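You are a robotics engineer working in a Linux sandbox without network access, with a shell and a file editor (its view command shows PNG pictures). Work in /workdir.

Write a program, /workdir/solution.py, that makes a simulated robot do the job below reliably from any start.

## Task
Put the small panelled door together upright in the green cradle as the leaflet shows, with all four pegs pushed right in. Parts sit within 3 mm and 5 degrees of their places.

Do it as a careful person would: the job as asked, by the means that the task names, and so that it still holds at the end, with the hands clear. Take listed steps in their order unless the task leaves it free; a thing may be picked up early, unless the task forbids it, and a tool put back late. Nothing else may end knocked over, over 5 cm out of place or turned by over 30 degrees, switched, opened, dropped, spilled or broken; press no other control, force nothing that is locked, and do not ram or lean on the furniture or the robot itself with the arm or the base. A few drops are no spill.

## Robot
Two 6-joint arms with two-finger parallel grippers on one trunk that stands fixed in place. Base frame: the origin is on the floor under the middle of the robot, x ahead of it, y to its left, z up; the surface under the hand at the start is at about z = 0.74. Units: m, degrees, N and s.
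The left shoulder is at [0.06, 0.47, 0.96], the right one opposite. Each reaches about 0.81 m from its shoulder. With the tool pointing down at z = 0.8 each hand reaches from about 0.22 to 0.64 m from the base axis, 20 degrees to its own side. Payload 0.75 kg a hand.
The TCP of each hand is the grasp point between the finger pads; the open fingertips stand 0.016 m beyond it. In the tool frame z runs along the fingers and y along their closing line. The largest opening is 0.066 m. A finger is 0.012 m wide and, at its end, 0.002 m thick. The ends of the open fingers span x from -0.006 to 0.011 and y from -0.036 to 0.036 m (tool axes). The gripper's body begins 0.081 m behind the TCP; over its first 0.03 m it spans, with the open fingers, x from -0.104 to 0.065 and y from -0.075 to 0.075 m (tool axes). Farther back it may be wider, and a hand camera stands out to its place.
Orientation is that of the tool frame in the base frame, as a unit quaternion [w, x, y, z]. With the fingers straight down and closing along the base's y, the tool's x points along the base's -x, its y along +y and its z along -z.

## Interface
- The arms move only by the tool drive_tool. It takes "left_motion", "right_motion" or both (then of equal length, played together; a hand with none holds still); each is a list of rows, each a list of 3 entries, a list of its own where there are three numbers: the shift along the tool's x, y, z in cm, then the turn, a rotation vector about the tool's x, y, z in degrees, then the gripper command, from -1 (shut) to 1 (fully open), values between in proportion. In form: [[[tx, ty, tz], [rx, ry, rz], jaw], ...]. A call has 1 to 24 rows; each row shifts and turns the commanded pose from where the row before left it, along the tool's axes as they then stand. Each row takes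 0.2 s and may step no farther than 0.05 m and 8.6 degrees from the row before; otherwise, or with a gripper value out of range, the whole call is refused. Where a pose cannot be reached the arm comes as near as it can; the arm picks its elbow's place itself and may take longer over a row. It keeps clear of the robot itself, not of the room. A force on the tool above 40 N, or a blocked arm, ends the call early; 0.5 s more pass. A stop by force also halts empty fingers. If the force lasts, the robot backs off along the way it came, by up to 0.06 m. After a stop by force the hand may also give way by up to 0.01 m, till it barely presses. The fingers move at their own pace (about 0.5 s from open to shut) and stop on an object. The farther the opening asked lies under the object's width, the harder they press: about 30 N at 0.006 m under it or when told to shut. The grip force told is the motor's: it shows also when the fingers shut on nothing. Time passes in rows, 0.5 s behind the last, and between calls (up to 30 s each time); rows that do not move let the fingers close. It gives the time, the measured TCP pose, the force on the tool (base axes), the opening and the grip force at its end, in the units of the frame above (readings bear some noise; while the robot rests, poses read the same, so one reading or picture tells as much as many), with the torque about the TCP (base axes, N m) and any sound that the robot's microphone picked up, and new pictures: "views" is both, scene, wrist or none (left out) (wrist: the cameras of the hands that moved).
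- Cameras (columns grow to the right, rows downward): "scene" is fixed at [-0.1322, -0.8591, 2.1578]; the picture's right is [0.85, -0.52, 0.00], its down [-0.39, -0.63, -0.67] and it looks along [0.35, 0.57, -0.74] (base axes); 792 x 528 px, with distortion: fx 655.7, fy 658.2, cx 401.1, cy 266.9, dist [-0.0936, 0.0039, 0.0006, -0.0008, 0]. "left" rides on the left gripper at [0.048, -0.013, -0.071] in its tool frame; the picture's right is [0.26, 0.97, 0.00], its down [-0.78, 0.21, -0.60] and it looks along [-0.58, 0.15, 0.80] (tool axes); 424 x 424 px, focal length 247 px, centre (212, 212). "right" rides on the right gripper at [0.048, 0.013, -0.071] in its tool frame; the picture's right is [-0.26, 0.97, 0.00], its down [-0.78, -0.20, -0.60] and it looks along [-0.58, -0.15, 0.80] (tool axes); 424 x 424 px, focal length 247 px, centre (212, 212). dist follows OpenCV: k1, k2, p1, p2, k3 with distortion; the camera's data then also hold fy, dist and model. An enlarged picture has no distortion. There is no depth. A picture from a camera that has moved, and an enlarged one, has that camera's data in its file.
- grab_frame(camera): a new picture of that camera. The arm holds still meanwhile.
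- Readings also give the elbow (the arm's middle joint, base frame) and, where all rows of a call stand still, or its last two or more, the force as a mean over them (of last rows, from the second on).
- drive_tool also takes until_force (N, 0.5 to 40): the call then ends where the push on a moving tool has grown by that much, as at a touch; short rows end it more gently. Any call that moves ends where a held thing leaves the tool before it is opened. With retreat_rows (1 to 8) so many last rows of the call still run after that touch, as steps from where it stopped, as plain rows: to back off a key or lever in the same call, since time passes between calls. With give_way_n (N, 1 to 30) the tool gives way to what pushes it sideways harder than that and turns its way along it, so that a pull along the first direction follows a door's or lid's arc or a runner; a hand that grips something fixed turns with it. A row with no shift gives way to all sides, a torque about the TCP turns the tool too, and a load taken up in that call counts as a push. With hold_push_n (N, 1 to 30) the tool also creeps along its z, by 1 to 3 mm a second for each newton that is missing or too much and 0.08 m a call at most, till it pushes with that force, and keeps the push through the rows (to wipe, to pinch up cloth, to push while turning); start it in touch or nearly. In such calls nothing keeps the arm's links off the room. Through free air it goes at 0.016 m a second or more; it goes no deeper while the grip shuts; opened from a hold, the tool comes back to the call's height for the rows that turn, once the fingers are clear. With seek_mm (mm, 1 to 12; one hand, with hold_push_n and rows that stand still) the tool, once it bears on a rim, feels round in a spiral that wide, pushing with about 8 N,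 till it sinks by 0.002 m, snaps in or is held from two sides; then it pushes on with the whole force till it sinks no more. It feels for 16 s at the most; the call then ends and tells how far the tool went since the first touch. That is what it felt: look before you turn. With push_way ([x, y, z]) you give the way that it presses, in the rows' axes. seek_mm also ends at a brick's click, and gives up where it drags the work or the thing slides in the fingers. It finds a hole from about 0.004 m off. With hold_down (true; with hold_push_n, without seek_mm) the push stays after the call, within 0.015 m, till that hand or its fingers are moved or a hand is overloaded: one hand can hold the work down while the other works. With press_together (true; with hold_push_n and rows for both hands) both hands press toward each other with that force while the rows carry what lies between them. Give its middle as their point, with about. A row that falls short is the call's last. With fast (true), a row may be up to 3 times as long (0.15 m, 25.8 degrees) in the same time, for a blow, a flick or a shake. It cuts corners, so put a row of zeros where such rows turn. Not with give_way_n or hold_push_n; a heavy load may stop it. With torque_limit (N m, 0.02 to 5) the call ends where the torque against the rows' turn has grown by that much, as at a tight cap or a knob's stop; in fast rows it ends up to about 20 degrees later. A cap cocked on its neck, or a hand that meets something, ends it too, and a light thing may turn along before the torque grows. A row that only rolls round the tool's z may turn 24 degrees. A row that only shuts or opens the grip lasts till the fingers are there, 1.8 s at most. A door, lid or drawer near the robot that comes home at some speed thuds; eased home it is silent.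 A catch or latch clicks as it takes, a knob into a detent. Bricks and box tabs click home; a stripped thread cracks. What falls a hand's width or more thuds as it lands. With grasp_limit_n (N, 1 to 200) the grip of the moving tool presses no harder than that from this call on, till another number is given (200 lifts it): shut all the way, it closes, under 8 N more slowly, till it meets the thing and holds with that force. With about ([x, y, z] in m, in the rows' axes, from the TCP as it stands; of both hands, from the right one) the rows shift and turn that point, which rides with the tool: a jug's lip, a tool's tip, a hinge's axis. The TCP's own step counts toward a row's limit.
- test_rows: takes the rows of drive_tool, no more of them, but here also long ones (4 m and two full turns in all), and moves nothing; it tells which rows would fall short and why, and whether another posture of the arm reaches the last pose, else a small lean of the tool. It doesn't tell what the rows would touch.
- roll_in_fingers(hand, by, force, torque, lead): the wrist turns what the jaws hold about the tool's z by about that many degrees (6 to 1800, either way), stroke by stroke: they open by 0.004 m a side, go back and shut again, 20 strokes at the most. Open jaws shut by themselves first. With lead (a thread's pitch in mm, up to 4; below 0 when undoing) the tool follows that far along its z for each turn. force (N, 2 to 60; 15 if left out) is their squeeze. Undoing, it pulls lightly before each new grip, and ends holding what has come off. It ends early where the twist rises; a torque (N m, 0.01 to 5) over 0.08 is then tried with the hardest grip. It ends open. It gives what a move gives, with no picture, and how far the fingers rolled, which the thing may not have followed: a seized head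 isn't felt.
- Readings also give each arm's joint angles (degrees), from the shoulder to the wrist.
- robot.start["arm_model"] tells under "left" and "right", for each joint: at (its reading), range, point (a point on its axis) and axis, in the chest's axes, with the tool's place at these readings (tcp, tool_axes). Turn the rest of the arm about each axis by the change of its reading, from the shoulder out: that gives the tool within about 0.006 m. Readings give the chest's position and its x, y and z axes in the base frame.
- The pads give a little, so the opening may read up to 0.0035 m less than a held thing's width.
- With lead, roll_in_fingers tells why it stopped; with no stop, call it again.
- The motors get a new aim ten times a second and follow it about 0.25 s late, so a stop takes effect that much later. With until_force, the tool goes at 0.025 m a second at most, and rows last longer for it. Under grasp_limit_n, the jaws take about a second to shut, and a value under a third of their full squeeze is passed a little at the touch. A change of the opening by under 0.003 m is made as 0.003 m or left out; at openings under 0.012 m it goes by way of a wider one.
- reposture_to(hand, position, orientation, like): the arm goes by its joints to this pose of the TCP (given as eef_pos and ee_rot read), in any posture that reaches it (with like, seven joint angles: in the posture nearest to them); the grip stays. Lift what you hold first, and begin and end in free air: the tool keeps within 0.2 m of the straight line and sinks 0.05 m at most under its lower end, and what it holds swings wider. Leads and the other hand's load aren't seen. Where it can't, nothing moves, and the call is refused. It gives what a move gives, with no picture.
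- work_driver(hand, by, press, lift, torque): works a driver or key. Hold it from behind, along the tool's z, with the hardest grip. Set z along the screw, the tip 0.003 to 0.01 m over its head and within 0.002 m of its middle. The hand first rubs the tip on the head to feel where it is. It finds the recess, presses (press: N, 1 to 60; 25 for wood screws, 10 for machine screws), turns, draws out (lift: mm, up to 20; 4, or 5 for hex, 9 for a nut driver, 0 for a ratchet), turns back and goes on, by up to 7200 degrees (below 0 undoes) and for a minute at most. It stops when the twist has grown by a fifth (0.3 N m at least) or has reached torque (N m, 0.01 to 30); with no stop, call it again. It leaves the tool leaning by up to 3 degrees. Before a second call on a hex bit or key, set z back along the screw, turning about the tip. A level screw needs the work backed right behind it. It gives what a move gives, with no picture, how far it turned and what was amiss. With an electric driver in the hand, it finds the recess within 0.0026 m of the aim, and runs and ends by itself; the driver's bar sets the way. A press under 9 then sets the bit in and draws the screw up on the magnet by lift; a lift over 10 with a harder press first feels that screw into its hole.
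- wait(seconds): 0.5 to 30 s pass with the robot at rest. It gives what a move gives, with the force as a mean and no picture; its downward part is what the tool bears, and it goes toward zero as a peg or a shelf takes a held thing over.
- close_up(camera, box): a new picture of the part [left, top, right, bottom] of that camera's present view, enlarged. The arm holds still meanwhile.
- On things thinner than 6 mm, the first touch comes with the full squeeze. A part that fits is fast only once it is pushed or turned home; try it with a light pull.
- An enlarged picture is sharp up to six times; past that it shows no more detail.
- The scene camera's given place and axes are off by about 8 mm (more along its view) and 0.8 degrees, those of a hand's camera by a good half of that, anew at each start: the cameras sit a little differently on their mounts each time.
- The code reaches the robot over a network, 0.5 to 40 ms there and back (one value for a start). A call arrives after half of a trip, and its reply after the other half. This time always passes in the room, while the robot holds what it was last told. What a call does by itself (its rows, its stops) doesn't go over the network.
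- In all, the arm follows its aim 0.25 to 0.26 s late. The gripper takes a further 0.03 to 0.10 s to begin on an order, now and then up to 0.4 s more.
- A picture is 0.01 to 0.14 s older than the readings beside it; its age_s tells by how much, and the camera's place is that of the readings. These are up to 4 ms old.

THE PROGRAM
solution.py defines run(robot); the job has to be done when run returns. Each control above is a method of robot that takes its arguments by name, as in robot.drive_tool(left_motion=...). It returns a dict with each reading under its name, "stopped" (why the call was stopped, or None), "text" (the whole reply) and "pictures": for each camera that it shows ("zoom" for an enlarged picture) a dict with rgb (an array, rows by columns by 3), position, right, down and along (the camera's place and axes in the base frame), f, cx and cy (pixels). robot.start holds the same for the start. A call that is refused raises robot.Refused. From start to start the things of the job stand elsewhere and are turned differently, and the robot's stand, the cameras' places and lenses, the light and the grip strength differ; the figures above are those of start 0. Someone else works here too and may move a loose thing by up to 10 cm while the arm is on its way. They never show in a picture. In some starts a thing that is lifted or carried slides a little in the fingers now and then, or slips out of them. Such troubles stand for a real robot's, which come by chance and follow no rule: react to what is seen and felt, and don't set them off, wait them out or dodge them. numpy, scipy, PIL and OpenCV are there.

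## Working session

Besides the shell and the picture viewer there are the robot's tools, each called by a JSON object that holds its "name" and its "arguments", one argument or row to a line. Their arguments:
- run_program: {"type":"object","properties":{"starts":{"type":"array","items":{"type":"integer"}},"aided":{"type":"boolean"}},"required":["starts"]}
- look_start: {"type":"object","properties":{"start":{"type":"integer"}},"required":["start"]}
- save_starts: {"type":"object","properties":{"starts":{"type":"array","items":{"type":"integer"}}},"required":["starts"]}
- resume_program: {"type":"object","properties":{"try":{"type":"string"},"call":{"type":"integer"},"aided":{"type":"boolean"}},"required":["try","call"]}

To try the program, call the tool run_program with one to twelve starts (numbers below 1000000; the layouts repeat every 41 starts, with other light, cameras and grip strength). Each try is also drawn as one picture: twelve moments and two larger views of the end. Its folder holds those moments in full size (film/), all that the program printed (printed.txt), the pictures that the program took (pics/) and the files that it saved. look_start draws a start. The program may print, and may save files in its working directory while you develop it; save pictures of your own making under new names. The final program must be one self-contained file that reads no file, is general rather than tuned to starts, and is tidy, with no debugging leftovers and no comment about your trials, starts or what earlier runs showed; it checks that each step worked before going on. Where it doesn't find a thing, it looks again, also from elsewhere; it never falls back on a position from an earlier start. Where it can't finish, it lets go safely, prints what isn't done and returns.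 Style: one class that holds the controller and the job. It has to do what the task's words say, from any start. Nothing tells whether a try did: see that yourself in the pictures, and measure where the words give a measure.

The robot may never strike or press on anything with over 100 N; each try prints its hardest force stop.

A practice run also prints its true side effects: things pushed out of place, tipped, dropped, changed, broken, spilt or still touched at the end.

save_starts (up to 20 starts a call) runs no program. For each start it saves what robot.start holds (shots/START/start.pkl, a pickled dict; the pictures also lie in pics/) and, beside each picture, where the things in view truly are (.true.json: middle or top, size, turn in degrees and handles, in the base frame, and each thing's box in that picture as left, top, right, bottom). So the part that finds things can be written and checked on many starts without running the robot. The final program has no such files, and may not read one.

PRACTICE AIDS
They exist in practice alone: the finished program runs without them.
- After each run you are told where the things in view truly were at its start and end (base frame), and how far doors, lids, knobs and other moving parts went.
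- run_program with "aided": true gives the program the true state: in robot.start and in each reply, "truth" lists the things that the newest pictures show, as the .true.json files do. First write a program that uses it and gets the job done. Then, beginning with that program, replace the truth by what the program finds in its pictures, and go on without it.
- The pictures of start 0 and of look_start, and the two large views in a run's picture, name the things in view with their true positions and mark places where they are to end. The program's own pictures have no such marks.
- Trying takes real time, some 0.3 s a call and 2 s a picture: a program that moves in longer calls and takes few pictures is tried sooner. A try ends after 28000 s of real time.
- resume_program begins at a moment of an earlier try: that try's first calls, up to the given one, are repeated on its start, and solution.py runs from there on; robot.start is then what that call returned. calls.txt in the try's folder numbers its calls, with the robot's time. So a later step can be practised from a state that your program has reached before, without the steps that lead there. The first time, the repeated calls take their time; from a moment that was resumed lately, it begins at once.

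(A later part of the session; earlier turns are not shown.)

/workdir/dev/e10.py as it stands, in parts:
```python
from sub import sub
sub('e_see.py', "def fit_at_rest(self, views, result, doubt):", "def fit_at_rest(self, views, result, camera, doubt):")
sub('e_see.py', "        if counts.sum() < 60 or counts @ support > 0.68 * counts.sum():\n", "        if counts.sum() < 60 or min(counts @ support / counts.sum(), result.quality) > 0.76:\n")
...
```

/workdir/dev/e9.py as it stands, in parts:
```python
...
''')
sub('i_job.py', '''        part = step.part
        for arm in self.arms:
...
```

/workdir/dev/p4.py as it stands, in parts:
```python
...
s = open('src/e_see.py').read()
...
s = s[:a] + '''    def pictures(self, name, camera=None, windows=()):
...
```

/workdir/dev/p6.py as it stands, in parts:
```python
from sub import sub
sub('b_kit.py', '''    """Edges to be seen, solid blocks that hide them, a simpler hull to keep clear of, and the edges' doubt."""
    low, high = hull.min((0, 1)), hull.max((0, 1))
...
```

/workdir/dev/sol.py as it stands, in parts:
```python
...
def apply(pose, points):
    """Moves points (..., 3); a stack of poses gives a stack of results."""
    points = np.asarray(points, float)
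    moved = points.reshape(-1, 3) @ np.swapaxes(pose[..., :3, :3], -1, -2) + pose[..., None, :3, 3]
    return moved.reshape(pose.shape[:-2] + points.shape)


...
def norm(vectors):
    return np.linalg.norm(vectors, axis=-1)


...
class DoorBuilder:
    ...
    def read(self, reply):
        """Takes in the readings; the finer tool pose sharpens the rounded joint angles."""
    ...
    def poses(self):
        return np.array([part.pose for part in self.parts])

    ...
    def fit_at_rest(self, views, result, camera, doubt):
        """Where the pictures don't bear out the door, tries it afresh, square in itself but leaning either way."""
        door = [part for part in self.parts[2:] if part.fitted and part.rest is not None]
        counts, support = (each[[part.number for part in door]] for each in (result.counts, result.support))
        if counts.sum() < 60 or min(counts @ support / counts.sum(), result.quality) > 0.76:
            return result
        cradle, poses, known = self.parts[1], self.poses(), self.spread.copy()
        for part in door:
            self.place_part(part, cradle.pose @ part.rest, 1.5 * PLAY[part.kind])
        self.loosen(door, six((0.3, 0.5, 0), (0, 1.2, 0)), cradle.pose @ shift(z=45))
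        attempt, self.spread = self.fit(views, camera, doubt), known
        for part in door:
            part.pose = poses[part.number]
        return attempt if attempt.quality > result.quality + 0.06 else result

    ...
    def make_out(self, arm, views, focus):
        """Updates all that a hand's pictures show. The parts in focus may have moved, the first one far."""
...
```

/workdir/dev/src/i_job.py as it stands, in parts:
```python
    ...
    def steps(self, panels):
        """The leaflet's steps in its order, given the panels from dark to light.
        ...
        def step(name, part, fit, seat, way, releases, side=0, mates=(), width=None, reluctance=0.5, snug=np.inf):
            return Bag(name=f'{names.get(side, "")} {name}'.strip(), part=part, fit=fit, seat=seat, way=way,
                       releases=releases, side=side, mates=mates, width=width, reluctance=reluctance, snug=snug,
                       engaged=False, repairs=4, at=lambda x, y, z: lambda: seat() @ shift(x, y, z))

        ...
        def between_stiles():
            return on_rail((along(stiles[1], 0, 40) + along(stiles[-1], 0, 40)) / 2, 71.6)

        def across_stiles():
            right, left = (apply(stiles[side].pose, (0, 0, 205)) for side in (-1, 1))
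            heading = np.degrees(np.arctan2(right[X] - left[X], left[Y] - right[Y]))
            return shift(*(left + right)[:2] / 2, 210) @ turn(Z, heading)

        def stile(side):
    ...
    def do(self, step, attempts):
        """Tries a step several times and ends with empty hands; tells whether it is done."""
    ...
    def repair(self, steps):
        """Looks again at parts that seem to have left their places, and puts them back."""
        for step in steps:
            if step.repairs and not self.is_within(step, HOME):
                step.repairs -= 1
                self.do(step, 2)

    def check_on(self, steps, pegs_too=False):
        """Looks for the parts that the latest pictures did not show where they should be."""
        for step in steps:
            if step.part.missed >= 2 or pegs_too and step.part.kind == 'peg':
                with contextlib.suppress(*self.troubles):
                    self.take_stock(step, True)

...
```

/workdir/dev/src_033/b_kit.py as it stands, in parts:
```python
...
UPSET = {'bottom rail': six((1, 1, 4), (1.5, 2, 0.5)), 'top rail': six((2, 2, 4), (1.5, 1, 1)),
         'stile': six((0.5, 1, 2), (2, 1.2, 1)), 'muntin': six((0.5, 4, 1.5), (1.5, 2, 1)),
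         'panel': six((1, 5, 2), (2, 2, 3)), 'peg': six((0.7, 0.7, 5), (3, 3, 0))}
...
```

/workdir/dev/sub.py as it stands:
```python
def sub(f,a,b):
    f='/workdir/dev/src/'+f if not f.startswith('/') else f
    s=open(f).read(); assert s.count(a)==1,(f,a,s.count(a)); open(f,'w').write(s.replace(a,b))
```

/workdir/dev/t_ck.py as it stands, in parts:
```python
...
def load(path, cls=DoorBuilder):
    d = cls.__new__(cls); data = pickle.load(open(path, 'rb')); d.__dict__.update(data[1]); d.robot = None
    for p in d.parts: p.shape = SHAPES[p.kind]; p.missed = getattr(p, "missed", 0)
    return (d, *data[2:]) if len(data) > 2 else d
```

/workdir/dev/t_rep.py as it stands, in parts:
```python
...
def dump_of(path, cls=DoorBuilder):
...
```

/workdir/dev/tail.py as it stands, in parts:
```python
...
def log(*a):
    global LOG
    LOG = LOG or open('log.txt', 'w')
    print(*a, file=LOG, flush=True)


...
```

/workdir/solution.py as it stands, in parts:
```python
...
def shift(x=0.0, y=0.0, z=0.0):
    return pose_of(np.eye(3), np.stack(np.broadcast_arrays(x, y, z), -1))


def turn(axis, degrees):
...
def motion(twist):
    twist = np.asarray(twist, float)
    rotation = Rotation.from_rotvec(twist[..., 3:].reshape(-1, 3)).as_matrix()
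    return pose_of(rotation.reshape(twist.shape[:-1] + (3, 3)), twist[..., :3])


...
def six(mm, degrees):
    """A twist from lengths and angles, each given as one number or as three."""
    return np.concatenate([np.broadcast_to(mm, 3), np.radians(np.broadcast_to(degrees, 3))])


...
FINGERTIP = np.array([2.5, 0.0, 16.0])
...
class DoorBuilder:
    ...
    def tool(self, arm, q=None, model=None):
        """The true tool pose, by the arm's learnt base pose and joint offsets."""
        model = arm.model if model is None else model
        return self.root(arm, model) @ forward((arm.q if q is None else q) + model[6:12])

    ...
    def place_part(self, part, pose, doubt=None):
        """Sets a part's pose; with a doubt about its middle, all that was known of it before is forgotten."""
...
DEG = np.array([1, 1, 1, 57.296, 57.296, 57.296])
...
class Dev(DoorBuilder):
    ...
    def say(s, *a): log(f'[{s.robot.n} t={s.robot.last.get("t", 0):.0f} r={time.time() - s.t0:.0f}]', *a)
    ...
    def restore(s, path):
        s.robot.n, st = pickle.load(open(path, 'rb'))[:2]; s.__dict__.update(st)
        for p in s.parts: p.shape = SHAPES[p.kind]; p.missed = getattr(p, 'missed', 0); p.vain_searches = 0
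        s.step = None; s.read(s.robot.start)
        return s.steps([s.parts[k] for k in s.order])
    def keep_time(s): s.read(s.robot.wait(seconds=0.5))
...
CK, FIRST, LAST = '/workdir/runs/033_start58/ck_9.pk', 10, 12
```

View /workdir/m.png

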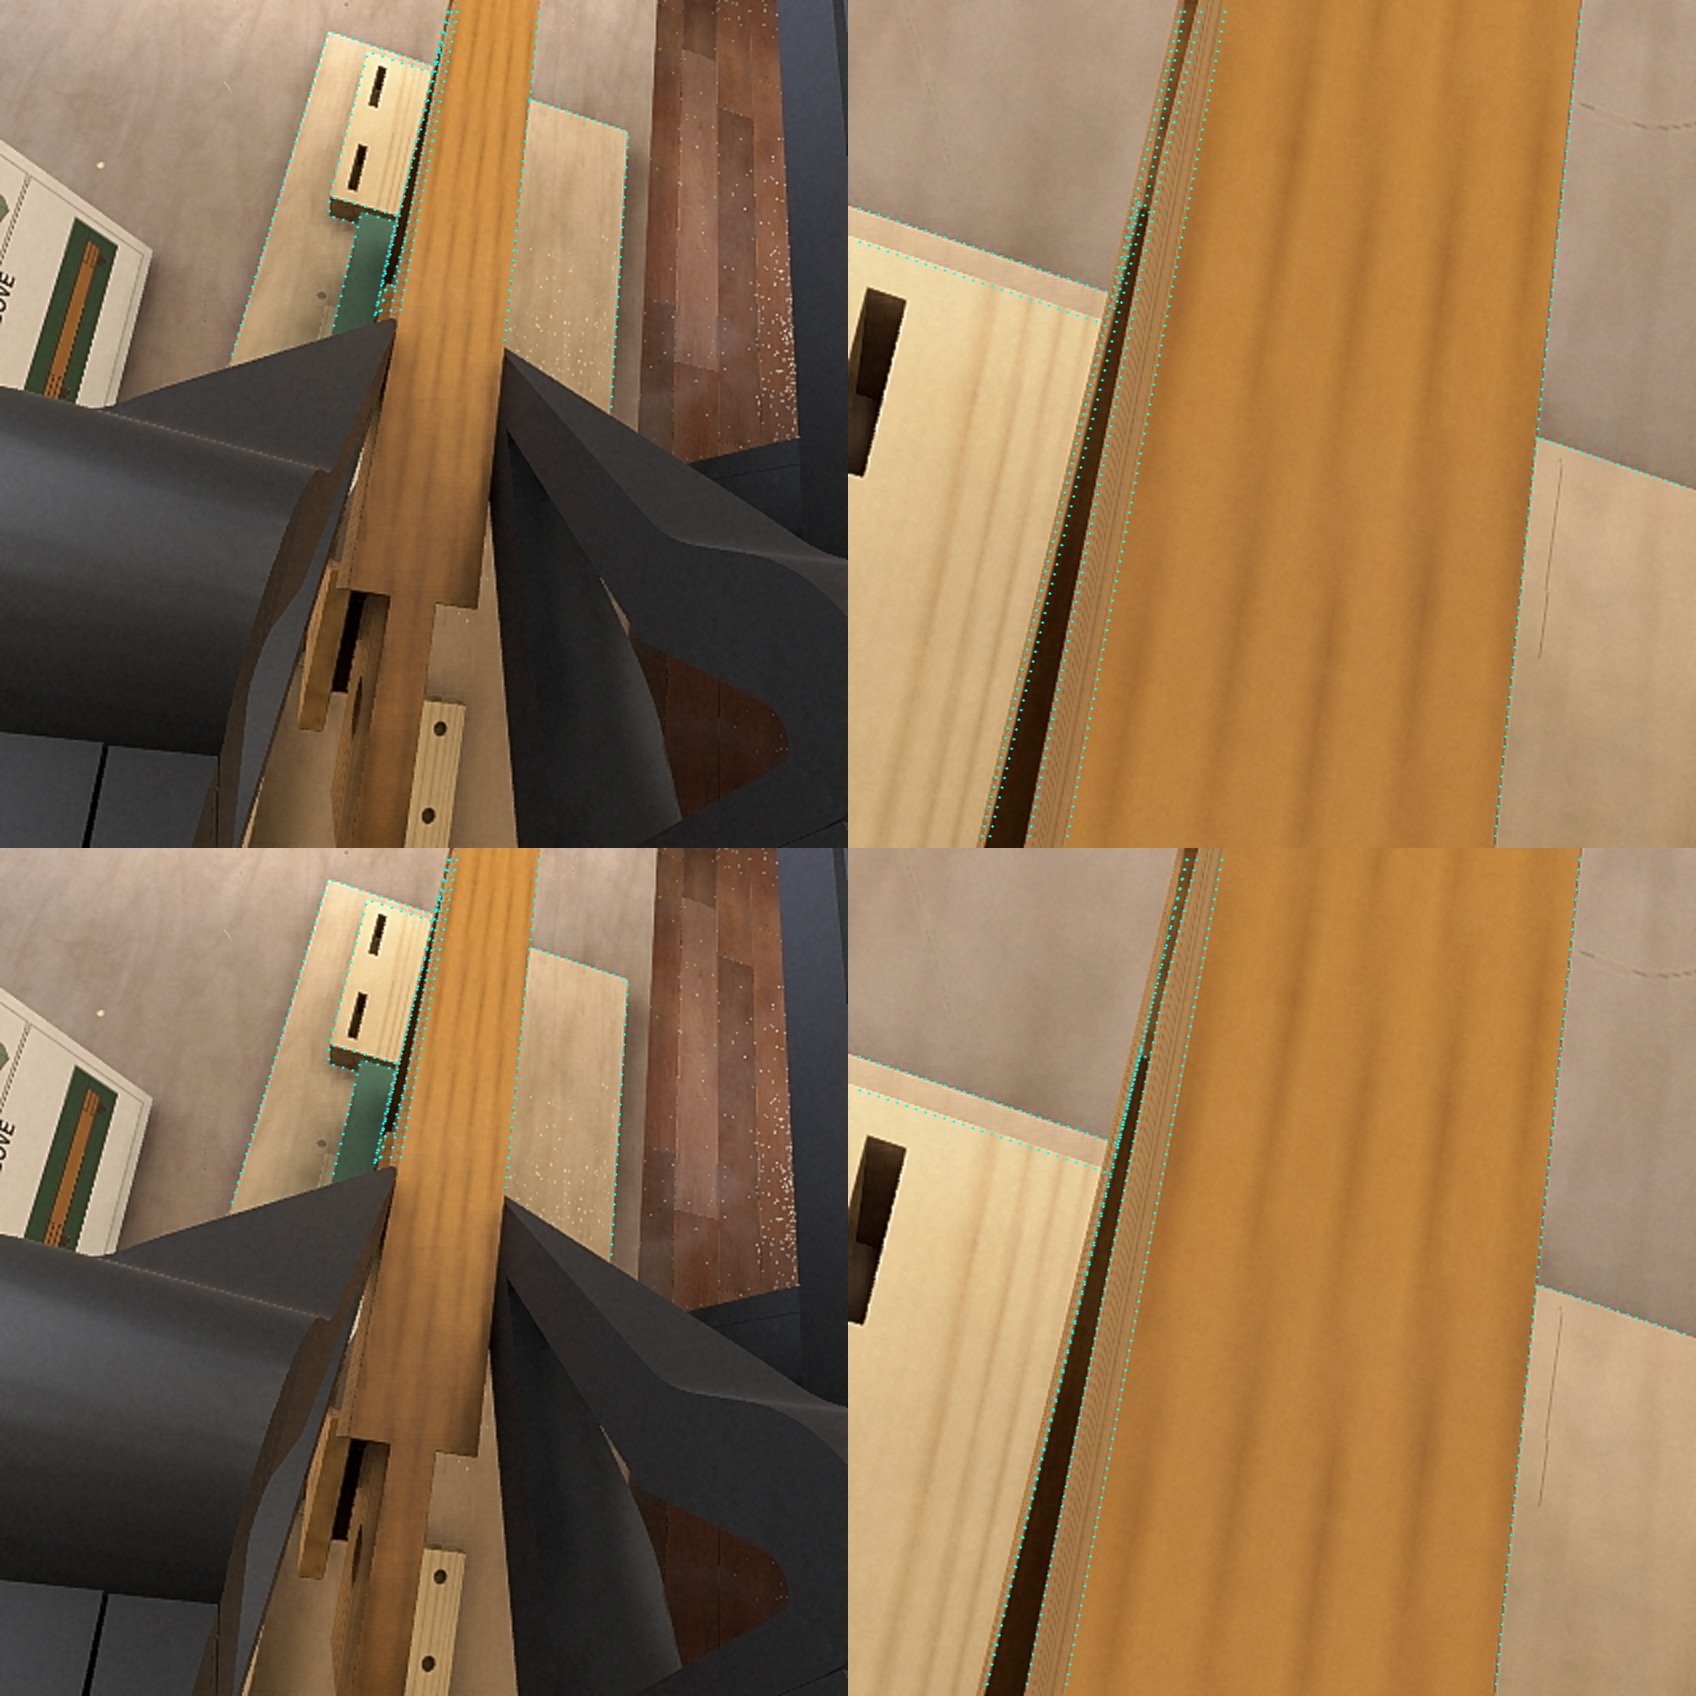

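```bash
cd /workdir/dev; cat > t_tops.py <<'E'
import sys, glob, pickle, numpy as np
exec(open('sol.py').read())
np.set_printoptions(precision=1, suppress=True)
for a in sys.argv[1:]:
    run, lo, hi = a.split(':')
    for f in sorted(glob.glob(f'../runs/{run}/fit*.pk')):
        if int(lo) <= int(f[-7:-3]) <= int(hi):
            n, st, views, name, focus, ctx = pickle.load(open(f, 'rb'))
            print(n, name, ctx, *[apply(st['parts'][k].pose, (0, 0, 205)) for k in (4, 5)], [st['parts'][k].support and round(float(st['parts'][k].support), 2) for k in (3, 4, 5)])
E
python3 t_tops.py 034_start58:600:690
```

```text
609 left sees/take/take [   0.7 -107.6  241. ] [  1.5 106.4 241. ] [0.88, 0.94, 0.93]
626 right sees/inspect/approach [   0.6 -107.5  241. ] [  1.3 106.5 241. ] [0.88, None, None]
628 left inspect/approach/fit_top_rail [   0.8 -108.2  241. ] [  0.8 107.1 241. ] [0.96, 0.84, 0.72]
632 right sees/inspect/approach [   0.8 -107.8  240.9] [  0.7 107.  241. ] [1.0, 0.72, None]
634 left inspect/approach/fit_top_rail [   0.8 -107.9  240.9] [  0.6 106.9 241. ] [0.97, 0.88, 0.71]
642 right sees/inspect/enter [   0.4 -107.2  241. ] [  1.1 106.9 241. ] [0.99, 0.87, None]
644 left inspect/enter/fit_top_rail [   0.8 -108.6  240.9] [  2.3 114.5 240. ] [0.97, 0.85, 0.83]
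654 right sees/inspect/fit_top_rail [   0.9 -108.3  241. ] [  2.1 113.4 240.2] [0.93, 0.9, None]
656 left inspect/fit_top_rail/attempt [   0.6 -108.7  241. ] [  1.3 113.5 240.2] [0.8, 0.87, 0.8]
666 right sees/inspect/fit_top_rail [   1.6 -107.   241. ] [  1.2 107.  241. ] [0.7, 0.66, None]
668 left inspect/fit_top_rail/attempt [   0.8 -108.4  240.9] [  1.7 107.3 241. ] [0.96, 0.83, 0.85]
674 right sees/inspect/lower [   1.1 -106.9  241. ] [  1.3 107.1 241. ] [0.86, 0.93, None]
676 left inspect/lower/fit_top_rail [   1.1 -108.1  241. ] [  0.6 107.4 241. ] [0.85, 0.8, 0.86]
681 right sees/attempt/attempt [   1.  -107.9  241. ] [  0.7 107.4 241. ] [0.83, 0.93, None]
688 left sees/take/take [   0.6 -108.1  241. ] [  0.9 107.3 241. ] [0.83, 0.83, 0.86]
```

View /workdir/runs/034_start58/L0642.jpg

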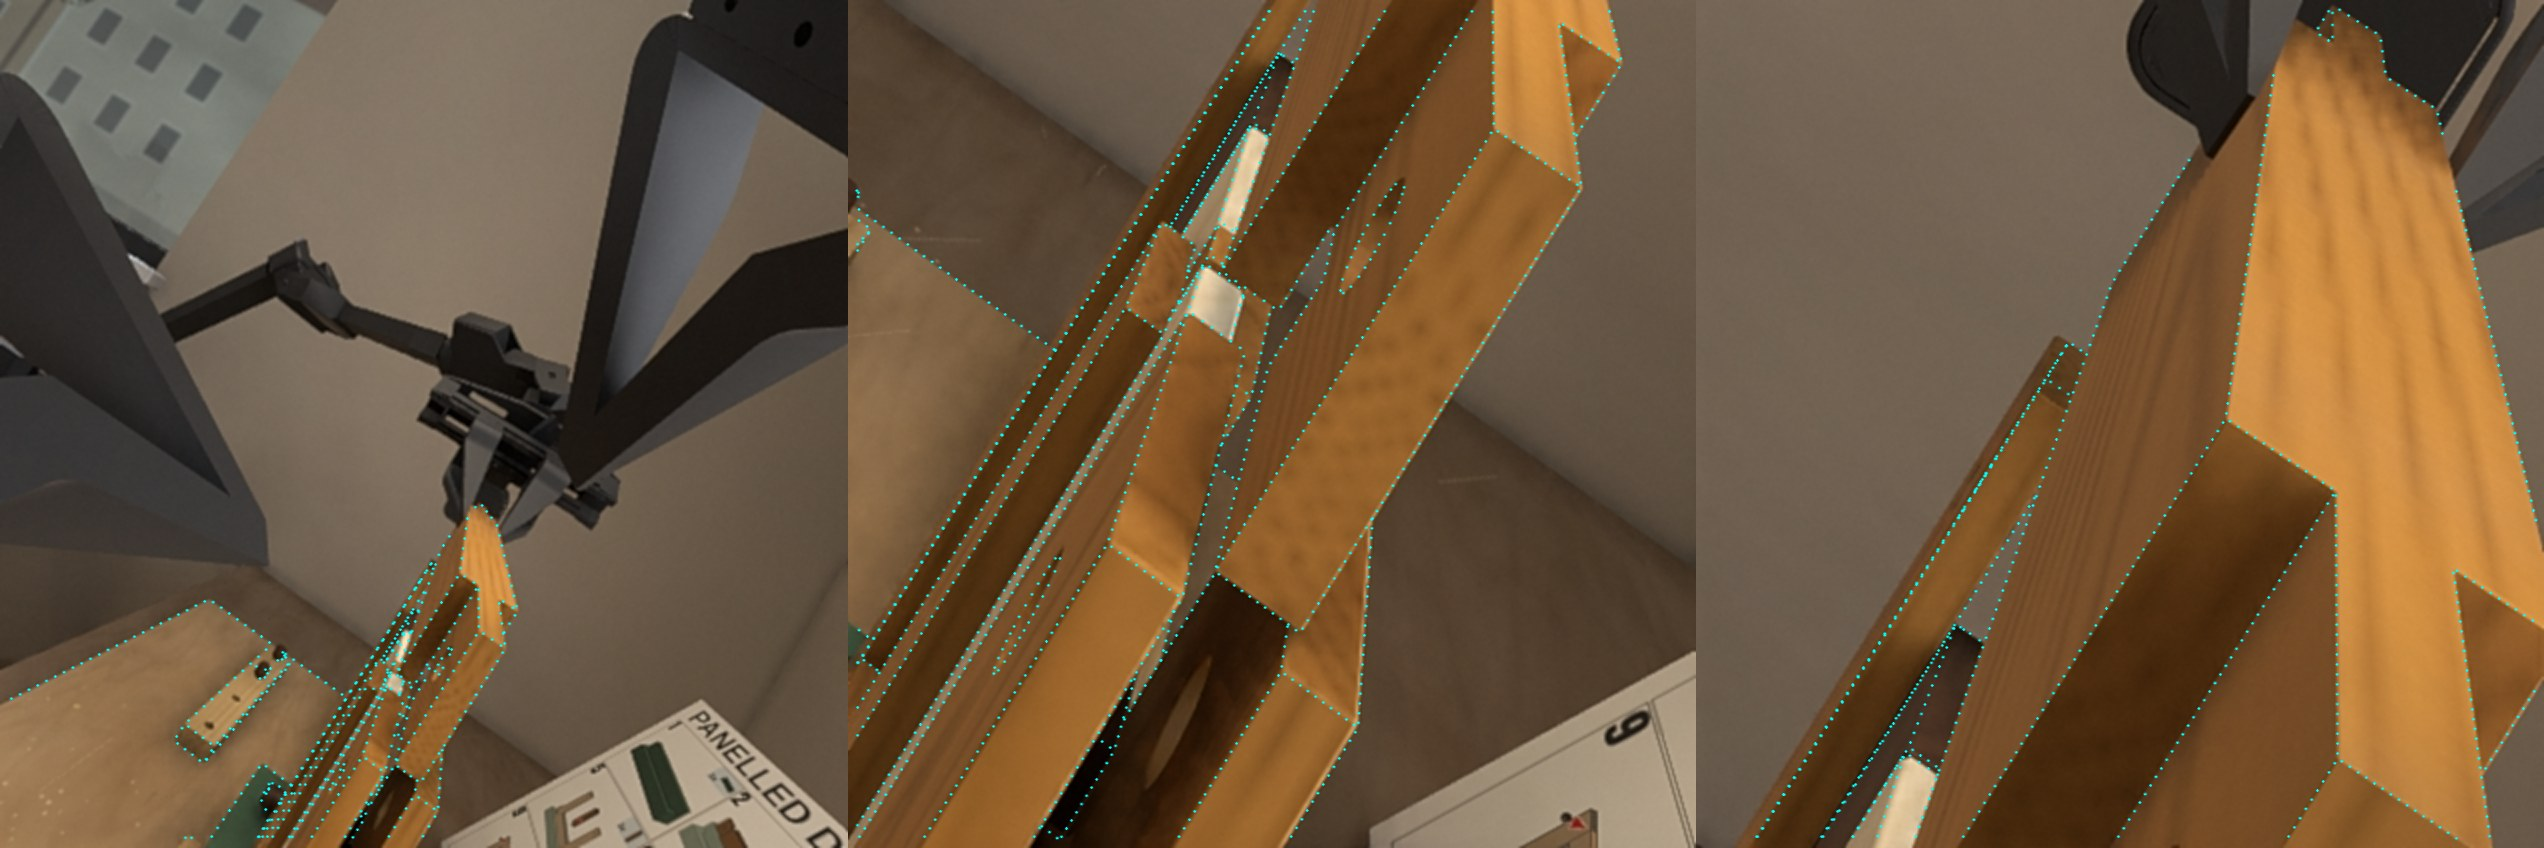

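```bash
cd /workdir/dev; cat > t_lean.py <<'E'
import sys, glob, pickle, numpy as np
exec(open('sol.py').read())
np.set_printoptions(precision=1, suppress=True)
for run in sorted(glob.glob('../runs/029_start*') + glob.glob('../runs/033_start*')):
    out = []
    for ck in ('ck_9', 'ck_10'):
        try: st = pickle.load(open(f'{run}/{ck}.pk', 'rb'))[1]
        except FileNotFoundError: continue
        out.append(np.array([[apply(st['parts'][k].pose, (0, 0, z))[1] for z in (40, 205)] for k in (4, 5)]).ravel())
    print(run[-11:], *out)
E
python3 t_lean.py
```

```text
029_start41 [-106.9 -107.1  107.   107.2] [-107.3 -108.   106.4  105.7]
029_start42 [-107.6 -107.8  105.8  106.1] [-108.7 -108.9  105.5  104.8]
029_start43 [-107.1 -107.6  106.9  106.9] [-107.7 -108.6  106.2  106.3]
029_start44 [-106.8 -106.9  107.5  107.3] [-108.  -107.9  106.8  105.7]
029_start47
029_start48 [-107.1 -107.4  106.6  106.6] [-107.  -108.6  106.1  105.2]
029_start49 [-107.7 -107.8  106.2  105.9] [-107.8 -108.9  106.3  105.1]
029_start50 [-107.  -107.1  106.2  106.2] [-107.6 -107.9  106.5  106.8]
033_start56 [-107.  -107.2  106.7  106.3] [-108.6 -108.4  106.2  104.8]
033_start57 [-106.4 -106.3  107.6  107.9] [-106.4 -105.9  107.3  107.5]
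033_start58 [-107.5 -107.6  106.9  106.4]
033_start59 [-107.3 -107.9  106.9  106.6] [-107.6 -108.7  107.   106.1]
033_start60 [-107.  -107.2  107.4  107.5] [-107.9 -108.   106.9  107.1]
033_start82 [-107.9 -108.   106.   105.8] [-108.9 -108.9  105.8  104.9]
033_start83 [-107.6 -108.   106.   105.8] [-108.1 -109.5  105.6  105.8]
033_start92 [-107.3 -107.4  107.1  107. ] [-106.6 -107.6  107.   106.8]
```

```bash
cd /workdir/dev; cat > e11.py <<'E'
from sub import sub
sub('e_see.py', "        if counts.sum() < 60 or min(counts @ support / counts.sum(), result.quality) > 0.76:\n", "        if self.step or counts.sum() < 60 or min(counts @ support / counts.sum(), result.quality) > 0.76:\n")
sub('e_see.py', '''"""Where the pictures don't bear out the door, tries it afresh, square in itself but leaning either way."""''', '''"""Where pictures don't bear out the door and no hand is at it, tries it afresh, square but free to lean."""''')
E
python3 e11.py; cat src/*.py > sol.py
cat > t_bold.py <<'E'
exec(open('/workdir/dev/t_rep.py').read().split("if __name__")[0])
class T(DoorBuilder):
    def fit_at_rest(s, views, result, *a): return result
    def fit_boldly(s, views, result, doubt, parts):
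        r = super().fit_boldly(views, result, doubt, parts)
        s.out = [(p.kind, p.number, p.rest is not None, int(result.counts[p.number]), round(float(result.support[p.number]), 2), round(float(r.support[p.number]), 2), round(float(result.quality), 2), round(float(r.quality), 2),
                  round(float(norm(apply(r.poses[p.number], p.shape.hull) - apply(result.poses[p.number], p.shape.hull)).max()), 1)) for p in parts if r is not result and r.support[p.number] > result.support[p.number] + 0.12]
        raise StopIteration
def one(f):
    d, arm, views, focus, ctx = dump_of(f, T)
    try: d.make_out(arm, views, focus)
    except StopIteration: pass
    return f[-25:], ctx, d.out
if __name__ == '__main__':
    import multiprocessing as mp, re
    fs = []
    for run in sorted(glob.glob('/workdir/runs/029_start*') + glob.glob('/workdir/runs/03[34]_start*')):
        if not os.path.exists(run + '/log.txt'): continue
        for m in re.finditer(r'\[(\d+) .*look \w+ True q=\S+ n=([2-9])', open(run + '/log.txt').read()):
            if 90 < int(m.group(1)) < (690 if '033_start58' in run else 2000): fs.append(f'{run}/fit{int(m.group(1)):04d}.pk')
    print(len(fs))
    with mp.Pool(2) as p:
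        for r in p.map(one, fs):
            if r[2]: print(*r)
E
time OMP_NUM_THREADS=1 python3 t_bold.py
```

```text
141
ns/029_start41/fit0566.pk sees/inspect/approach [('top rail', 3, False, 551, 0.7, 0.94, 0.8, 0.81, 2.4)]
ns/029_start41/fit0579.pk sees/inspect/fit_top_rail [('stile', 5, True, 178, 0.5, 0.92, 0.85, 0.89, 5.0)]
ns/029_start42/fit0092.pk sees/inspect/aim_to_drop [('bottom rail', 2, False, 650, 0.28, 0.6, 0.61, 0.73, 5.7)]
ns/029_start42/fit0100.pk sees/inspect/aim_to_drop [('bottom rail', 2, False, 666, 0.22, 0.6, 0.57, 0.73, 6.7)]
ns/029_start42/fit0108.pk sees/inspect/aim_to_drop [('bottom rail', 2, False, 655, 0.29, 0.58, 0.61, 0.73, 4.6)]
ns/029_start42/fit0113.pk sees/attempt/attempt [('bottom rail', 2, False, 729, 0.19, 0.71, 0.53, 0.79, 10.1), ('cradle', 1, False, 520, 0.67, 0.96, 0.53, 0.79, 0.2)]
ns/029_start42/fit0155.pk sees/inspect/lower [('bottom rail', 2, False, 514, 0.34, 0.88, 0.67, 0.85, 5.3)]
ns/029_start42/fit0681.pk inspect/approach/fit_top_rail [('cradle', 1, False, 124, 0.72, 0.87, 0.86, 0.87, 0.6)]
ns/029_start42/fit0758.pk sees/inspect/enter [('stile', 4, True, 476, 0.21, 0.88, 0.59, 0.8, 2.7)]
ns/029_start42/fit0779.pk sees/inspect/approach [('stile', 4, True, 421, 0.2, 0.77, 0.58, 0.86, 3.4)]
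ns/029_start42/fit0833.pk sees/attempt/attempt [('stile', 5, True, 315, 0.33, 0.88, 0.69, 0.86, 2.5)]
ns/029_start42/fit0847.pk sees/examine/take_stock [('stile', 5, True, 337, 0.41, 0.91, 0.72, 0.88, 1.2)]
ns/029_start50/fit0160.pk sees/inspect/approach [('stile', 5, False, 304, 0.21, 0.98, 0.67, 0.96, 6.7)]
ns/033_start56/fit0187.pk sees/inspect/enter [('stile', 5, False, 338, 0.61, 0.89, 0.71, 0.85, 6.1)]
ns/033_start56/fit0606.pk sees/attempt/attempt [('stile', 4, True, 300, 0.26, 0.88, 0.73, 0.86, 1.9)]
ns/033_start57/fit0590.pk sees/inspect/approach [('top rail', 3, False, 512, 0.42, 0.62, 0.74, 0.79, 3.9)]
ns/033_start57/fit0616.pk sees/inspect/enter [('top rail', 3, False, 535, 0.31, 0.94, 0.59, 0.78, 13.3)]
ns/033_start57/fit0625.pk sees/inspect/fit_top_rail [('top rail', 3, False, 500, 0.41, 0.93, 0.66, 0.81, 20.0)]
ns/033_start57/fit0649.pk sees/inspect/enter [('top rail', 3, False, 534, 0.32, 0.55, 0.67, 0.75, 5.4)]
ns/033_start57/fit0760.pk sees/inspect/lower [('stile', 4, True, 320, 0.41, 0.92, 0.51, 0.75, 1.6)]
ns/033_start57/fit0796.pk sees/inspect/lower [('peg', 11, False, 3, 0.67, 0.83, 0.65, 0.9, 0.2), ('stile', 5, True, 295, 0.29, 0.9, 0.65, 0.9, 3.3)]
ns/033_start58/fit0633.pk sees/inspect/approach [('top rail', 3, False, 587, 0.2, 0.91, 0.44, 0.73, 10.0), ('stile', 5, True, 116, 0.39, 0.94, 0.44, 0.73, 2.4)]
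ns/033_start58/fit0645.pk sees/inspect/fit_top_rail [('stile', 4, True, 210, 0.5, 0.94, 0.65, 0.74, 14.1)]
ns/033_start58/fit0667.pk sees/inspect/lower [('stile', 4, True, 276, 0.27, 0.93, 0.5, 0.62, 17.7), ('stile', 5, True, 85, 0.17, 0.68, 0.5, 0.62, 11.4)]
ns/033_start59/fit0605.pk sees/inspect/fit_light_panel [('panel', 9, False, 64, 0.32, 1.0, 0.85, 0.91, 3.2)]
ns/033_start59/fit0702.pk sees/inspect/lower [('stile', 4, True, 323, 0.29, 0.87, 0.7, 0.85, 2.5)]
ns/033_start60/fit0398.pk sees/inspect/fit_dark_panel [('panel', 10, False, 218, 0.62, 0.98, 0.85, 0.94, 4.1)]
ns/033_start60/fit0710.pk sees/examine/take_stock [('peg', 12, False, 137, 0.26, 0.73, 0.66, 0.74, 6.4)]
ns/033_start60/fit0725.pk sees/examine/take_stock [('stile', 4, True, 368, 0.4, 0.85, 0.56, 0.7, 2.6)]
ns/033_start60/fit0745.pk sees/examine/take_stock [('top rail', 3, False, 451, 0.49, 0.89, 0.59, 0.88, 3.4), ('stile', 4, True, 253, 0.35, 0.88, 0.59, 0.88, 1.9)]
ns/033_start60/fit0767.pk sees/inspect/lower [('peg', 12, False, 0, 0.0, 0.78, 0.56, 0.85, 0.4), ('stile', 4, True, 234, 0.49, 0.92, 0.56, 0.85, 2.2)]
ns/033_start60/fit0771.pk sees/attempt/attempt [('stile', 4, True, 245, 0.21, 0.94, 0.39, 0.71, 3.9)]
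ns/033_start60/fit0800.pk sees/inspect/lower [('peg', 11, False, 0, 0.0, 1.0, 0.42, 0.81, 0.3), ('stile', 5, True, 219, 0.24, 0.98, 0.42, 0.81, 2.0)]
ns/033_start60/fit0804.pk sees/attempt/attempt [('stile', 5, True, 229, 0.38, 0.93, 0.55, 0.78, 2.7)]
ns/033_start82/fit0208.pk sees/inspect/lower [('stile', 4, True, 292, 0.38, 0.89, 0.69, 0.88, 3.8)]
ns/033_start82/fit0247.pk sees/inspect/lower [('stile', 5, True, 183, 0.28, 0.92, 0.75, 0.9, 3.7)]
ns/033_start82/fit0572.pk sees/inspect/fit_top_rail [('stile', 4, True, 298, 0.34, 0.84, 0.79, 0.89, 2.2)]
ns/033_start82/fit0581.pk sees/inspect/lower [('stile', 4, True, 274, 0.28, 0.81, 0.77, 0.86, 1.7)]
ns/033_start82/fit0588.pk sees/attempt/attempt [('stile', 4, True, 373, 0.37, 0.86, 0.65, 0.74, 3.2)]
ns/033_start83/fit0274.pk sees/inspect/lower [('stile', 5, True, 259, 0.49, 0.96, 0.74, 0.92, 1.4)]
ns/033_start83/fit0638.pk sees/attempt/attempt [('stile', 5, True, 304, 0.48, 0.79, 0.71, 0.77, 1.1)]
ns/033_start83/fit0668.pk sees/inspect/lower [('peg', 12, False, 36, 0.7, 0.88, 0.86, 0.87, 3.8)]
ns/034_start58/fit0642.pk sees/inspect/enter [('stile', 5, True, 364, 0.49, 0.83, 0.82, 0.9, 9.4)]
ns/034_start58/fit0666.pk sees/inspect/fit_top_rail [('stile', 5, True, 268, 0.5, 0.85, 0.79, 0.88, 2.1)]
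real	1m57.061s
user	3m38.085s
sys	0m3.613s
```

```bash
cd /workdir/dev; cat > e12.py <<'E'
from sub import sub
sub('i_job.py', "            return shift(*(left + right)[:2] / 2, 210) @ turn(Z, heading)\n", "            return shift((left + right)[X] / 2, between_stiles()[Y, 3], 210) @ turn(Z, heading)\n")
sub('b_kit.py', "'stile': six((0.5, 1, 2), (2, 1.2, 1))", "'stile': six((0.5, 1, 2), (1.3, 1.2, 1))")
E
python3 e12.py
cat > x9.py <<'E'

class Inject(Dev):
    """believes a pivot or shift in the fingers after the n-th inspect, as an unseen slide would make it"""
    count = 0
    def inspect(s, arm, field=70):
        super().inspect(arm, field); s.count += 1
        if s.count in FAULTS:
            part = arm.part; tip = apply(s.tool(arm), FINGERTIP); tw = np.array(FAULTS[s.count], float) / DEG
            s.place_part(part, shift(*tip) @ motion(tw) @ shift(*-tip) @ part.pose)
            s.step.outset.foot = apply(arm.grip, part.shape.hull[part.shape.hull[..., Z] < 3])
            s.say('INJECTED', FAULTS[s.count])


def run(robot):
    d = Inject(robot); steps = d.restore(CK)
    with contextlib.suppress(SystemExit):
        for k in range(FIRST, LAST + 1):
            d.check_on(steps)
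            d.repair(steps[:k])
            d.do(steps[k], 5)
    d.keep_time()
E
./go.sh x9 033_start58/ck_9.pk 10 10; echo "FAULTS = {1: (0, 0, 0, -3.2, 0, 0), 4: (0, 0, 0, -3, 0, 0)}" >> ../solution.py
```

```text
  2123 sol.py
  2309 ../solution.py
  4432 total
```

{"name": "resume_program", "arguments": {
  "try": "033_start58",
  "call": 604,
  "aided": true
}}

```text
start 58: the program ran to its end; ended at 1571 s after 163 calls; force stops 0; side effects: none; picture: runs/035_start58/film.png
truly, at the start (base frame, m): wide bottom rail middle [0.47, 0.07, 0.781], turned -90.0 degrees; narrow top rail middle [0.405, 0.07, 0.777], turned -90.0 degrees; oak stile middle [0.61, 0.42, 0.864], turned -90.0 degrees; oak stile middle [0.61, 0.345, 0.864], turned -90.0 degrees; oak muntin middle [0.61, 0.275, 0.832], turned -90.0 degrees; walnut panel middle [0.54, -0.155, 0.833], turned -90.0 degrees; maple panel middle [0.54, -0.245, 0.833], turned -90.0 degrees; maple panel middle [0.62, -0.155, 0.833], turned -90.0 degrees; walnut panel middle [0.62, -0.245, 0.833], turned -90.0 degrees; walnut peg middle [0.48, 0.405, 0.775], turned -90.0 degrees; walnut peg middle [0.48, 0.355, 0.775], turned -90.0 degrees; walnut peg middle [0.48, 0.305, 0.775], turned -90.0 degrees; walnut peg middle [0.48, 0.255, 0.775], turned -90.0 degrees; oak drawer pull middle [0.455, -0.64, 0.754], turned 87.0 degrees; walnut candle block middle [0.535, -0.65, 0.754], turned 98.0 degrees; beech door wedge middle [0.62, -0.64, 0.754], turned 94.0 degrees
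truly, at the end (base frame, m): wide bottom rail middle [0.571, 0.07, 0.817], turned -90.0 degrees; narrow top rail middle [0.571, 0.07, 0.987], turned -90.0 degrees; oak stile middle [0.57, -0.038, 0.9], turned 90.0 degrees; oak stile middle [0.571, 0.177, 0.9], turned -90.0 degrees; oak muntin middle [0.571, 0.07, 0.904], turned -90.0 degrees; walnut panel middle [0.57, -0.005, 0.904], turned -90.0 degrees; maple panel middle [0.57, 0.04, 0.904], turned -90.0 degrees; maple panel middle [0.57, 0.099, 0.904], turned 90.0 degrees; walnut panel middle [0.571, 0.145, 0.904], turned -90.0 degrees; walnut peg middle [0.48, 0.405, 0.775], turned -90.0 degrees; walnut peg middle [0.48, 0.355, 0.775], turned -90.0 degrees; walnut peg middle [0.563, 0.177, 0.817], turned -72.0 degrees; walnut peg middle [0.563, -0.037, 0.817], turned -88.0 degrees; door cradle middle [0.571, 0.07, 0.797], turned -90.0 degrees; panelled door kit board middle [0.52, 0.07, 0.767], turned -90.0 degrees; panelled door leaflet middle [0.842, 0.164, 0.873], turned -85.0 degrees
top rail: the top rail slid in the fingers
top rail: the top rail slid in the fingers
top rail: the top rail slid in the fingers
```

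```bash
cd /workdir/dev; cut -c1-180 ../runs/035_start58/log.txt | head -120
```

```text
[604 t=1306 r=1] plan top rail  cost 11.7 lift 0 dt=1.1 [('left', 20.0, array([ 0., 45., 27.]), array([ 0.  , -0.79, -0.61]))] None
[609 t=1320 r=8] look left True q=0.90 n=1 dt=0.2 cam [-0.13 -0.13 -0.3   0.04  0.05  0.03] weak {} 
        focus 0.87 [-0.  0. -0.  0. -0.  0.] sd [0.03 0.05 0.04 0.02 0.02 0.01]
[614 t=1332 r=14] take left top rail support 0.8652631578917013 opening 19.099999999999998 [ 0.02 -0.    0.34 -0.   -0.13  0.  ]
[625 t=1366 r=37] look right True q=0.82 n=1 dt=1.7 cam [ 0.13 -0.08  0.1   0.01 -0.04  0.05] weak {} 
        focus 0.86 [ 0.17  1.59 -2.9   2.69 -0.36 -0.07] sd [0.26 0.32 0.19 0.06 0.11 0.05]
[627 t=1366 r=39] look left True q=0.84 n=1 dt=0.5 cam [-0.17  0.27  0.15 -0.01  0.03 -0.14] weak {}
[627 t=1366 r=39] INJECTED (0, 0, 0, -3.2, 0, 0)
[635 t=1381 r=55] look right True q=0.79 n=4 dt=3.5 cam [ 0.41 -1.21 -0.12 -0.12 -0.12  0.13] weak {'stile5': 0.52, 'muntin6': 0.39} 
        focus 0.95 [-0.39  1.73 -3.64  2.96  0.43 -0.26] sd [0.16 0.27 0.22 0.07 0.08 0.03]
[637 t=1381 r=59] look left True q=0.70 n=1 dt=0.4 cam [-0.52  1.11  0.86 -0.26 -0.02 -0.06] weak {'stile4': 0.27}
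[640 t=1395 r=66] SETBACK top rail 0 the top rail slid in the fingers | offset [-28.84   2.76  58.48   3.52   0.07   0.09]
[640 t=1395 r=66] plan top rail  cost 6.0 lift 0 dt=0.2 [('left', 20.0, array([-0., 43., 29.]), array([-0.  , -0.82, -0.57]))] None
[645 t=1400 r=72] look right True q=0.84 n=1 dt=1.7 cam [ 0.18 -0.01  0.03  0.   -0.02  0.04] weak {} 
        focus 0.93 [ 0.56 -0.77  1.24 -0.19 -0.35 -0.22] sd [0.26 0.34 0.17 0.06 0.09 0.05]
[647 t=1400 r=74] look left True q=0.82 n=1 dt=0.3 cam [-0.42 -0.03 -0.    0.04  0.03 -0.02] weak {}
[651 t=1407 r=81] look right True q=0.89 n=2 dt=2.1 cam [ 0.08 -0.32  0.07  0.01 -0.02  0.08] weak {} 
        focus 0.95 [-0.5   0.03 -0.83  0.2   0.24  0.08] sd [0.16 0.26 0.16 0.05 0.06 0.03]
[653 t=1407 r=83] look left True q=0.65 n=1 dt=0.3 cam [ 0.01  0.34  0.27 -0.09 -0.01 -0.19] weak {'stile4': 0.27}
[656 t=1415 r=86]     hover [ 0.78 -0.26  1.48  0.08 -0.07  0.27] F [-1.7  0.7 -1.5] w 19.1
[657 t=1417 r=87]     press [-0.2  -0.29 -1.71  0.1  -0.14 -0.04] F [-0.2  0.6  0.1] w 19.1
[664 t=1429 r=98]     shifted [ 0.45 -0.28  0.98  0.05 -0.32  0.08] F [ 2.7 -1.3  0.8] w 19.1
[667 t=1429 r=101] look right True q=0.85 n=1 dt=1.8 cam [-0.17  0.    0.41  0.05 -0.03  0.06] weak {} 
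        focus 0.95 [0.01 0.03 0.35 0.11 0.07 0.08] sd [0.18 0.25 0.15 0.03 0.05 0.03]
[669 t=1429 r=104] look left True q=0.75 n=1 dt=0.2 cam [-0.27  0.44  0.47 -0.1   0.03  0.12] weak {'stile4': 0.31}
[669 t=1429 r=104] INJECTED (0, 0, 0, -3, 0, 0)
[672 t=1436 r=110]     hover [-0.22  0.45  1.19  0.02  0.14  0.23] F [ 8.1 -2.9  1.6] w 19.1
[673 t=1439 r=112]     press [ 0.12  0.04 -0.41 -0.1  -0.03  0.25] F [ 4.8 -0.9 -1.1] w 19.1
[674 t=1440 r=114]     press [ 0.48 -0.48 -3.73 -0.22 -0.24  0.15] F [ 7.  -3.2  1.8] w 19.1
[675 t=1446 r=119]     level [ 0.5  -0.95  0.17 -0.08  0.2   0.24] F [ 5.  -2.4 -0.6] w 19.1
[678 t=1446 r=122] look right True q=0.88 n=2 dt=1.9 cam [ 0.3  -0.15  0.6  -0.04 -0.04  0.03] weak {} 
        focus 0.94 [ 0.09  1.05 -2.61  3.1   0.06 -0.08] sd [0.24 0.45 0.23 0.05 0.09 0.04]
[680 t=1446 r=125] look left True q=0.90 n=1 dt=0.4 cam [-0.37  0.66  0.27 -0.05  0.11 -0.03] weak {}
[683 t=1460 r=134] SETBACK top rail 1 the top rail slid in the fingers | offset [-28.3    2.76  57.42   3.56   0.22  -0.08]
[683 t=1460 r=134] plan top rail  cost 6.1 lift 0 dt=0.2 [('left', 20.0, array([ 0., 43., 29.]), array([ 0.01, -0.82, -0.57]))] None
[688 t=1464 r=142] look right True q=0.80 n=2 dt=3.8 cam [ 0.17 -0.04  0.08 -0.01 -0.06  0.02] weak {} 
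        focus 0.9 [ 0.02 -0.15  0.55  0.06 -0.01  0.24] sd [0.26 0.32 0.18 0.05 0.11 0.05]
[690 t=1464 r=145] look left True q=0.83 n=1 dt=0.4 cam [ 0.12  0.1  -0.42  0.08 -0.02 -0.07] weak {}
[694 t=1474 r=151] look right True q=0.88 n=1 dt=1.3 cam [-0.01  0.01 -0.13  0.03  0.01  0.02] weak {} 
        focus 0.95 [-0.31  0.06 -0.65  0.09  0.07  0.03] sd [0.16 0.24 0.17 0.05 0.07 0.03]
[696 t=1474 r=153] look left True q=0.64 n=1 dt=0.3 cam [ 0.33  0.41  0.18 -0.04  0.   -0.3 ] weak {'stile4': 0.28}
[699 t=1481 r=156]     hover [ 0.93 -0.4   0.5   0.11 -0.02  0.2 ] F [ 8.8 -2.8  2. ] w 19.1
[700 t=1482 r=157]     press [ 0.82 -0.39 -2.15  0.12 -0.08  0.05] F [-5.8  2.5 -0.9] w 19.1
[705 t=1492 r=166]     shifted [ 0.46 -0.07  2.87 -0.26 -0.36 -0.01] F [ 4.6 -1.7  1.4] w 19.1
[708 t=1492 r=169] look right True q=0.84 n=2 dt=2.1 cam [ 0.06  0.18 -0.2   0.02 -0.01  0.05] weak {} 
        focus 0.94 [ 0.31  0.76 -2.93  3.61 -0.05 -0.  ] sd [0.26 0.32 0.2  0.05 0.09 0.05]
[710 t=1492 r=172] look left True q=0.71 n=1 dt=0.3 cam [-0.14  0.44  0.41 -0.05  0.02  0.09] weak {'stile4': 0.55}
[713 t=1503 r=179] SETBACK top rail 2 the top rail slid in the fingers | offset [-28.19   1.83  57.01   3.45   0.04   0.08]
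[713 t=1503 r=179] plan top rail  cost 6.2 lift 0 dt=0.1 [('left', 20.0, array([-0., 43., 30.]), array([ 0.03, -0.86, -0.51]))] None
[718 t=1508 r=185] look right True q=0.78 n=1 dt=1.5 cam [ 0.05  0.03 -0.14 -0.02  0.01  0.08] weak {} 
        focus 0.91 [ 0.28 -0.04 -0.03  0.04 -0.31 -0.09] sd [0.27 0.32 0.17 0.05 0.1  0.05]
[720 t=1508 r=188] look left True q=0.84 n=1 dt=0.3 cam [-0.06 -0.19  0.19  0.    0.05 -0.1 ] weak {}
[726 t=1519 r=196] look right True q=0.87 n=1 dt=1.3 cam [ 0.    0.14 -0.09  0.01 -0.02 -0.  ] weak {} 
        focus 0.92 [-0.41  0.09 -0.25  0.13  0.18  0.08] sd [0.16 0.24 0.15 0.05 0.07 0.03]
[728 t=1519 r=197] look left True q=0.71 n=1 dt=0.2 cam [ 0.29  0.33 -0.05 -0.04 -0.03 -0.16] weak {'stile4': 0.41}
[731 t=1526 r=201]     hover [-0.27 -0.09  2.43 -0.08  0.06 -0.06] F [ 2.1 -0.9 -0.3] w 19.1
[732 t=1528 r=202]     press [ 1.44  0.43 -7.03  0.15  0.01  0.18] F [ 8.1 -2.8  1. ] w 19.1
[734 t=1531 r=206]     shifted [ 0.24 -0.09 -0.91  0.05  0.18 -0.14] F [-0.2  0.3 -1.6] w 19.1
[737 t=1531 r=208] look right True q=0.87 n=1 dt=1.3 cam [-0.01  0.1   0.16  0.02 -0.02  0.07] weak {'panel10': 0.36} 
        focus 0.97 [-0.03  0.06 -0.04  0.06  0.04  0.  ] sd [0.17 0.22 0.13 0.03 0.05 0.03]
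[739 t=1531 r=211] look left True q=0.66 n=2 dt=1.1 cam [-0.11  0.55  0.33 -0.05 -0.01  0.21] weak {'stile4': 0.27}
[742 t=1539 r=218]     hover [-0.18  0.3  -0.97  0.03  0.22 -0.02] F [ 1.  -1.1 -1.5] w 19.1
[743 t=1541 r=220]     press [-0.13  0.29 -0.84 -0.05  0.18  0.06] F [11.  -4.9  0.8] w 19.1
[744 t=1543 r=222]     press [ 0.13  0.08 -1.92 -0.14  0.03  0.04] F [ 4.9 -1.8  1.3] w 19.1
[745 t=1547 r=227]     level [-0.34 -0.58 -0.07 -0.04 -0.17 -0.01] F [ 4.6 -0.9  0.5] w 19.1
[748 t=1547 r=229] look right True q=0.87 n=1 dt=1.7 cam [-0.16  0.03  0.29  0.    0.02 -0.04] weak {} 
        focus 0.95 [ 0.25 -0.17  0.13  0.08  0.01  0.01] sd [0.21 0.29 0.16 0.04 0.07 0.04]
[750 t=1547 r=232] look left True q=0.71 n=1 dt=0.2 cam [-0.29  0.26 -0.01 -0.01  0.01  0.12] weak {'stile4': 0.3}
[752 t=1552 r=236]     hover [ 0.09  0.    1.74 -0.05 -0.03  0.03] F [ 3.7 -1.5  0.7] w 19.1
[753 t=1555 r=239]     press [-0.   -0.22 -3.66 -0.16  0.   -0.01] F [1.3 0.4 1.6] w 19.1
[755 t=1558 r=243]     lowered [-0.44  0.02  1.21 -0.08  0.18  0.04] F [-0.7  0.5 -1.6] w 19.1
[758 t=1558 r=246] look right True q=0.80 n=1 dt=1.6 cam [-0.08 -0.23  0.05 -0.02  0.   -0.06] weak {'bottom rail2': 0.4} 
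        focus 0.86 [ 0.01 -0.09 -0.1   0.04 -0.01 -0.03] sd [0.16 0.25 0.14 0.04 0.06 0.03]
[760 t=1558 r=249] look left True q=0.91 n=1 dt=0.3 cam [-0.19  0.29  0.    0.01  0.02 -0.01] weak {}
[765 t=1566 r=255] AT REST 0.80 -> 0.84 False
[765 t=1566 r=256] look right True q=0.80 n=2 dt=2.8 cam [ 0.04  0.02  0.13  0.01 -0.02 -0.01] weak {} 
        focus 0.85 [-0.21 -0.13 -0.08  0.06  0.19  0.1 ] sd [0.25 0.42 0.2  0.05 0.12 0.04]
[765 t=1566 r=256] STEP 10 True MB 226 offset [ 0.31 -0.   -0.08  0.06  0.19 -0.29] top rail true [  1.   0. 228.] yaw -90.0 tilt 90 est-true [-0.4   0.18 -0.08] rot [ 0.06  0.19 -
[766 t=1570 r=258] CHECKPOINT 10
```

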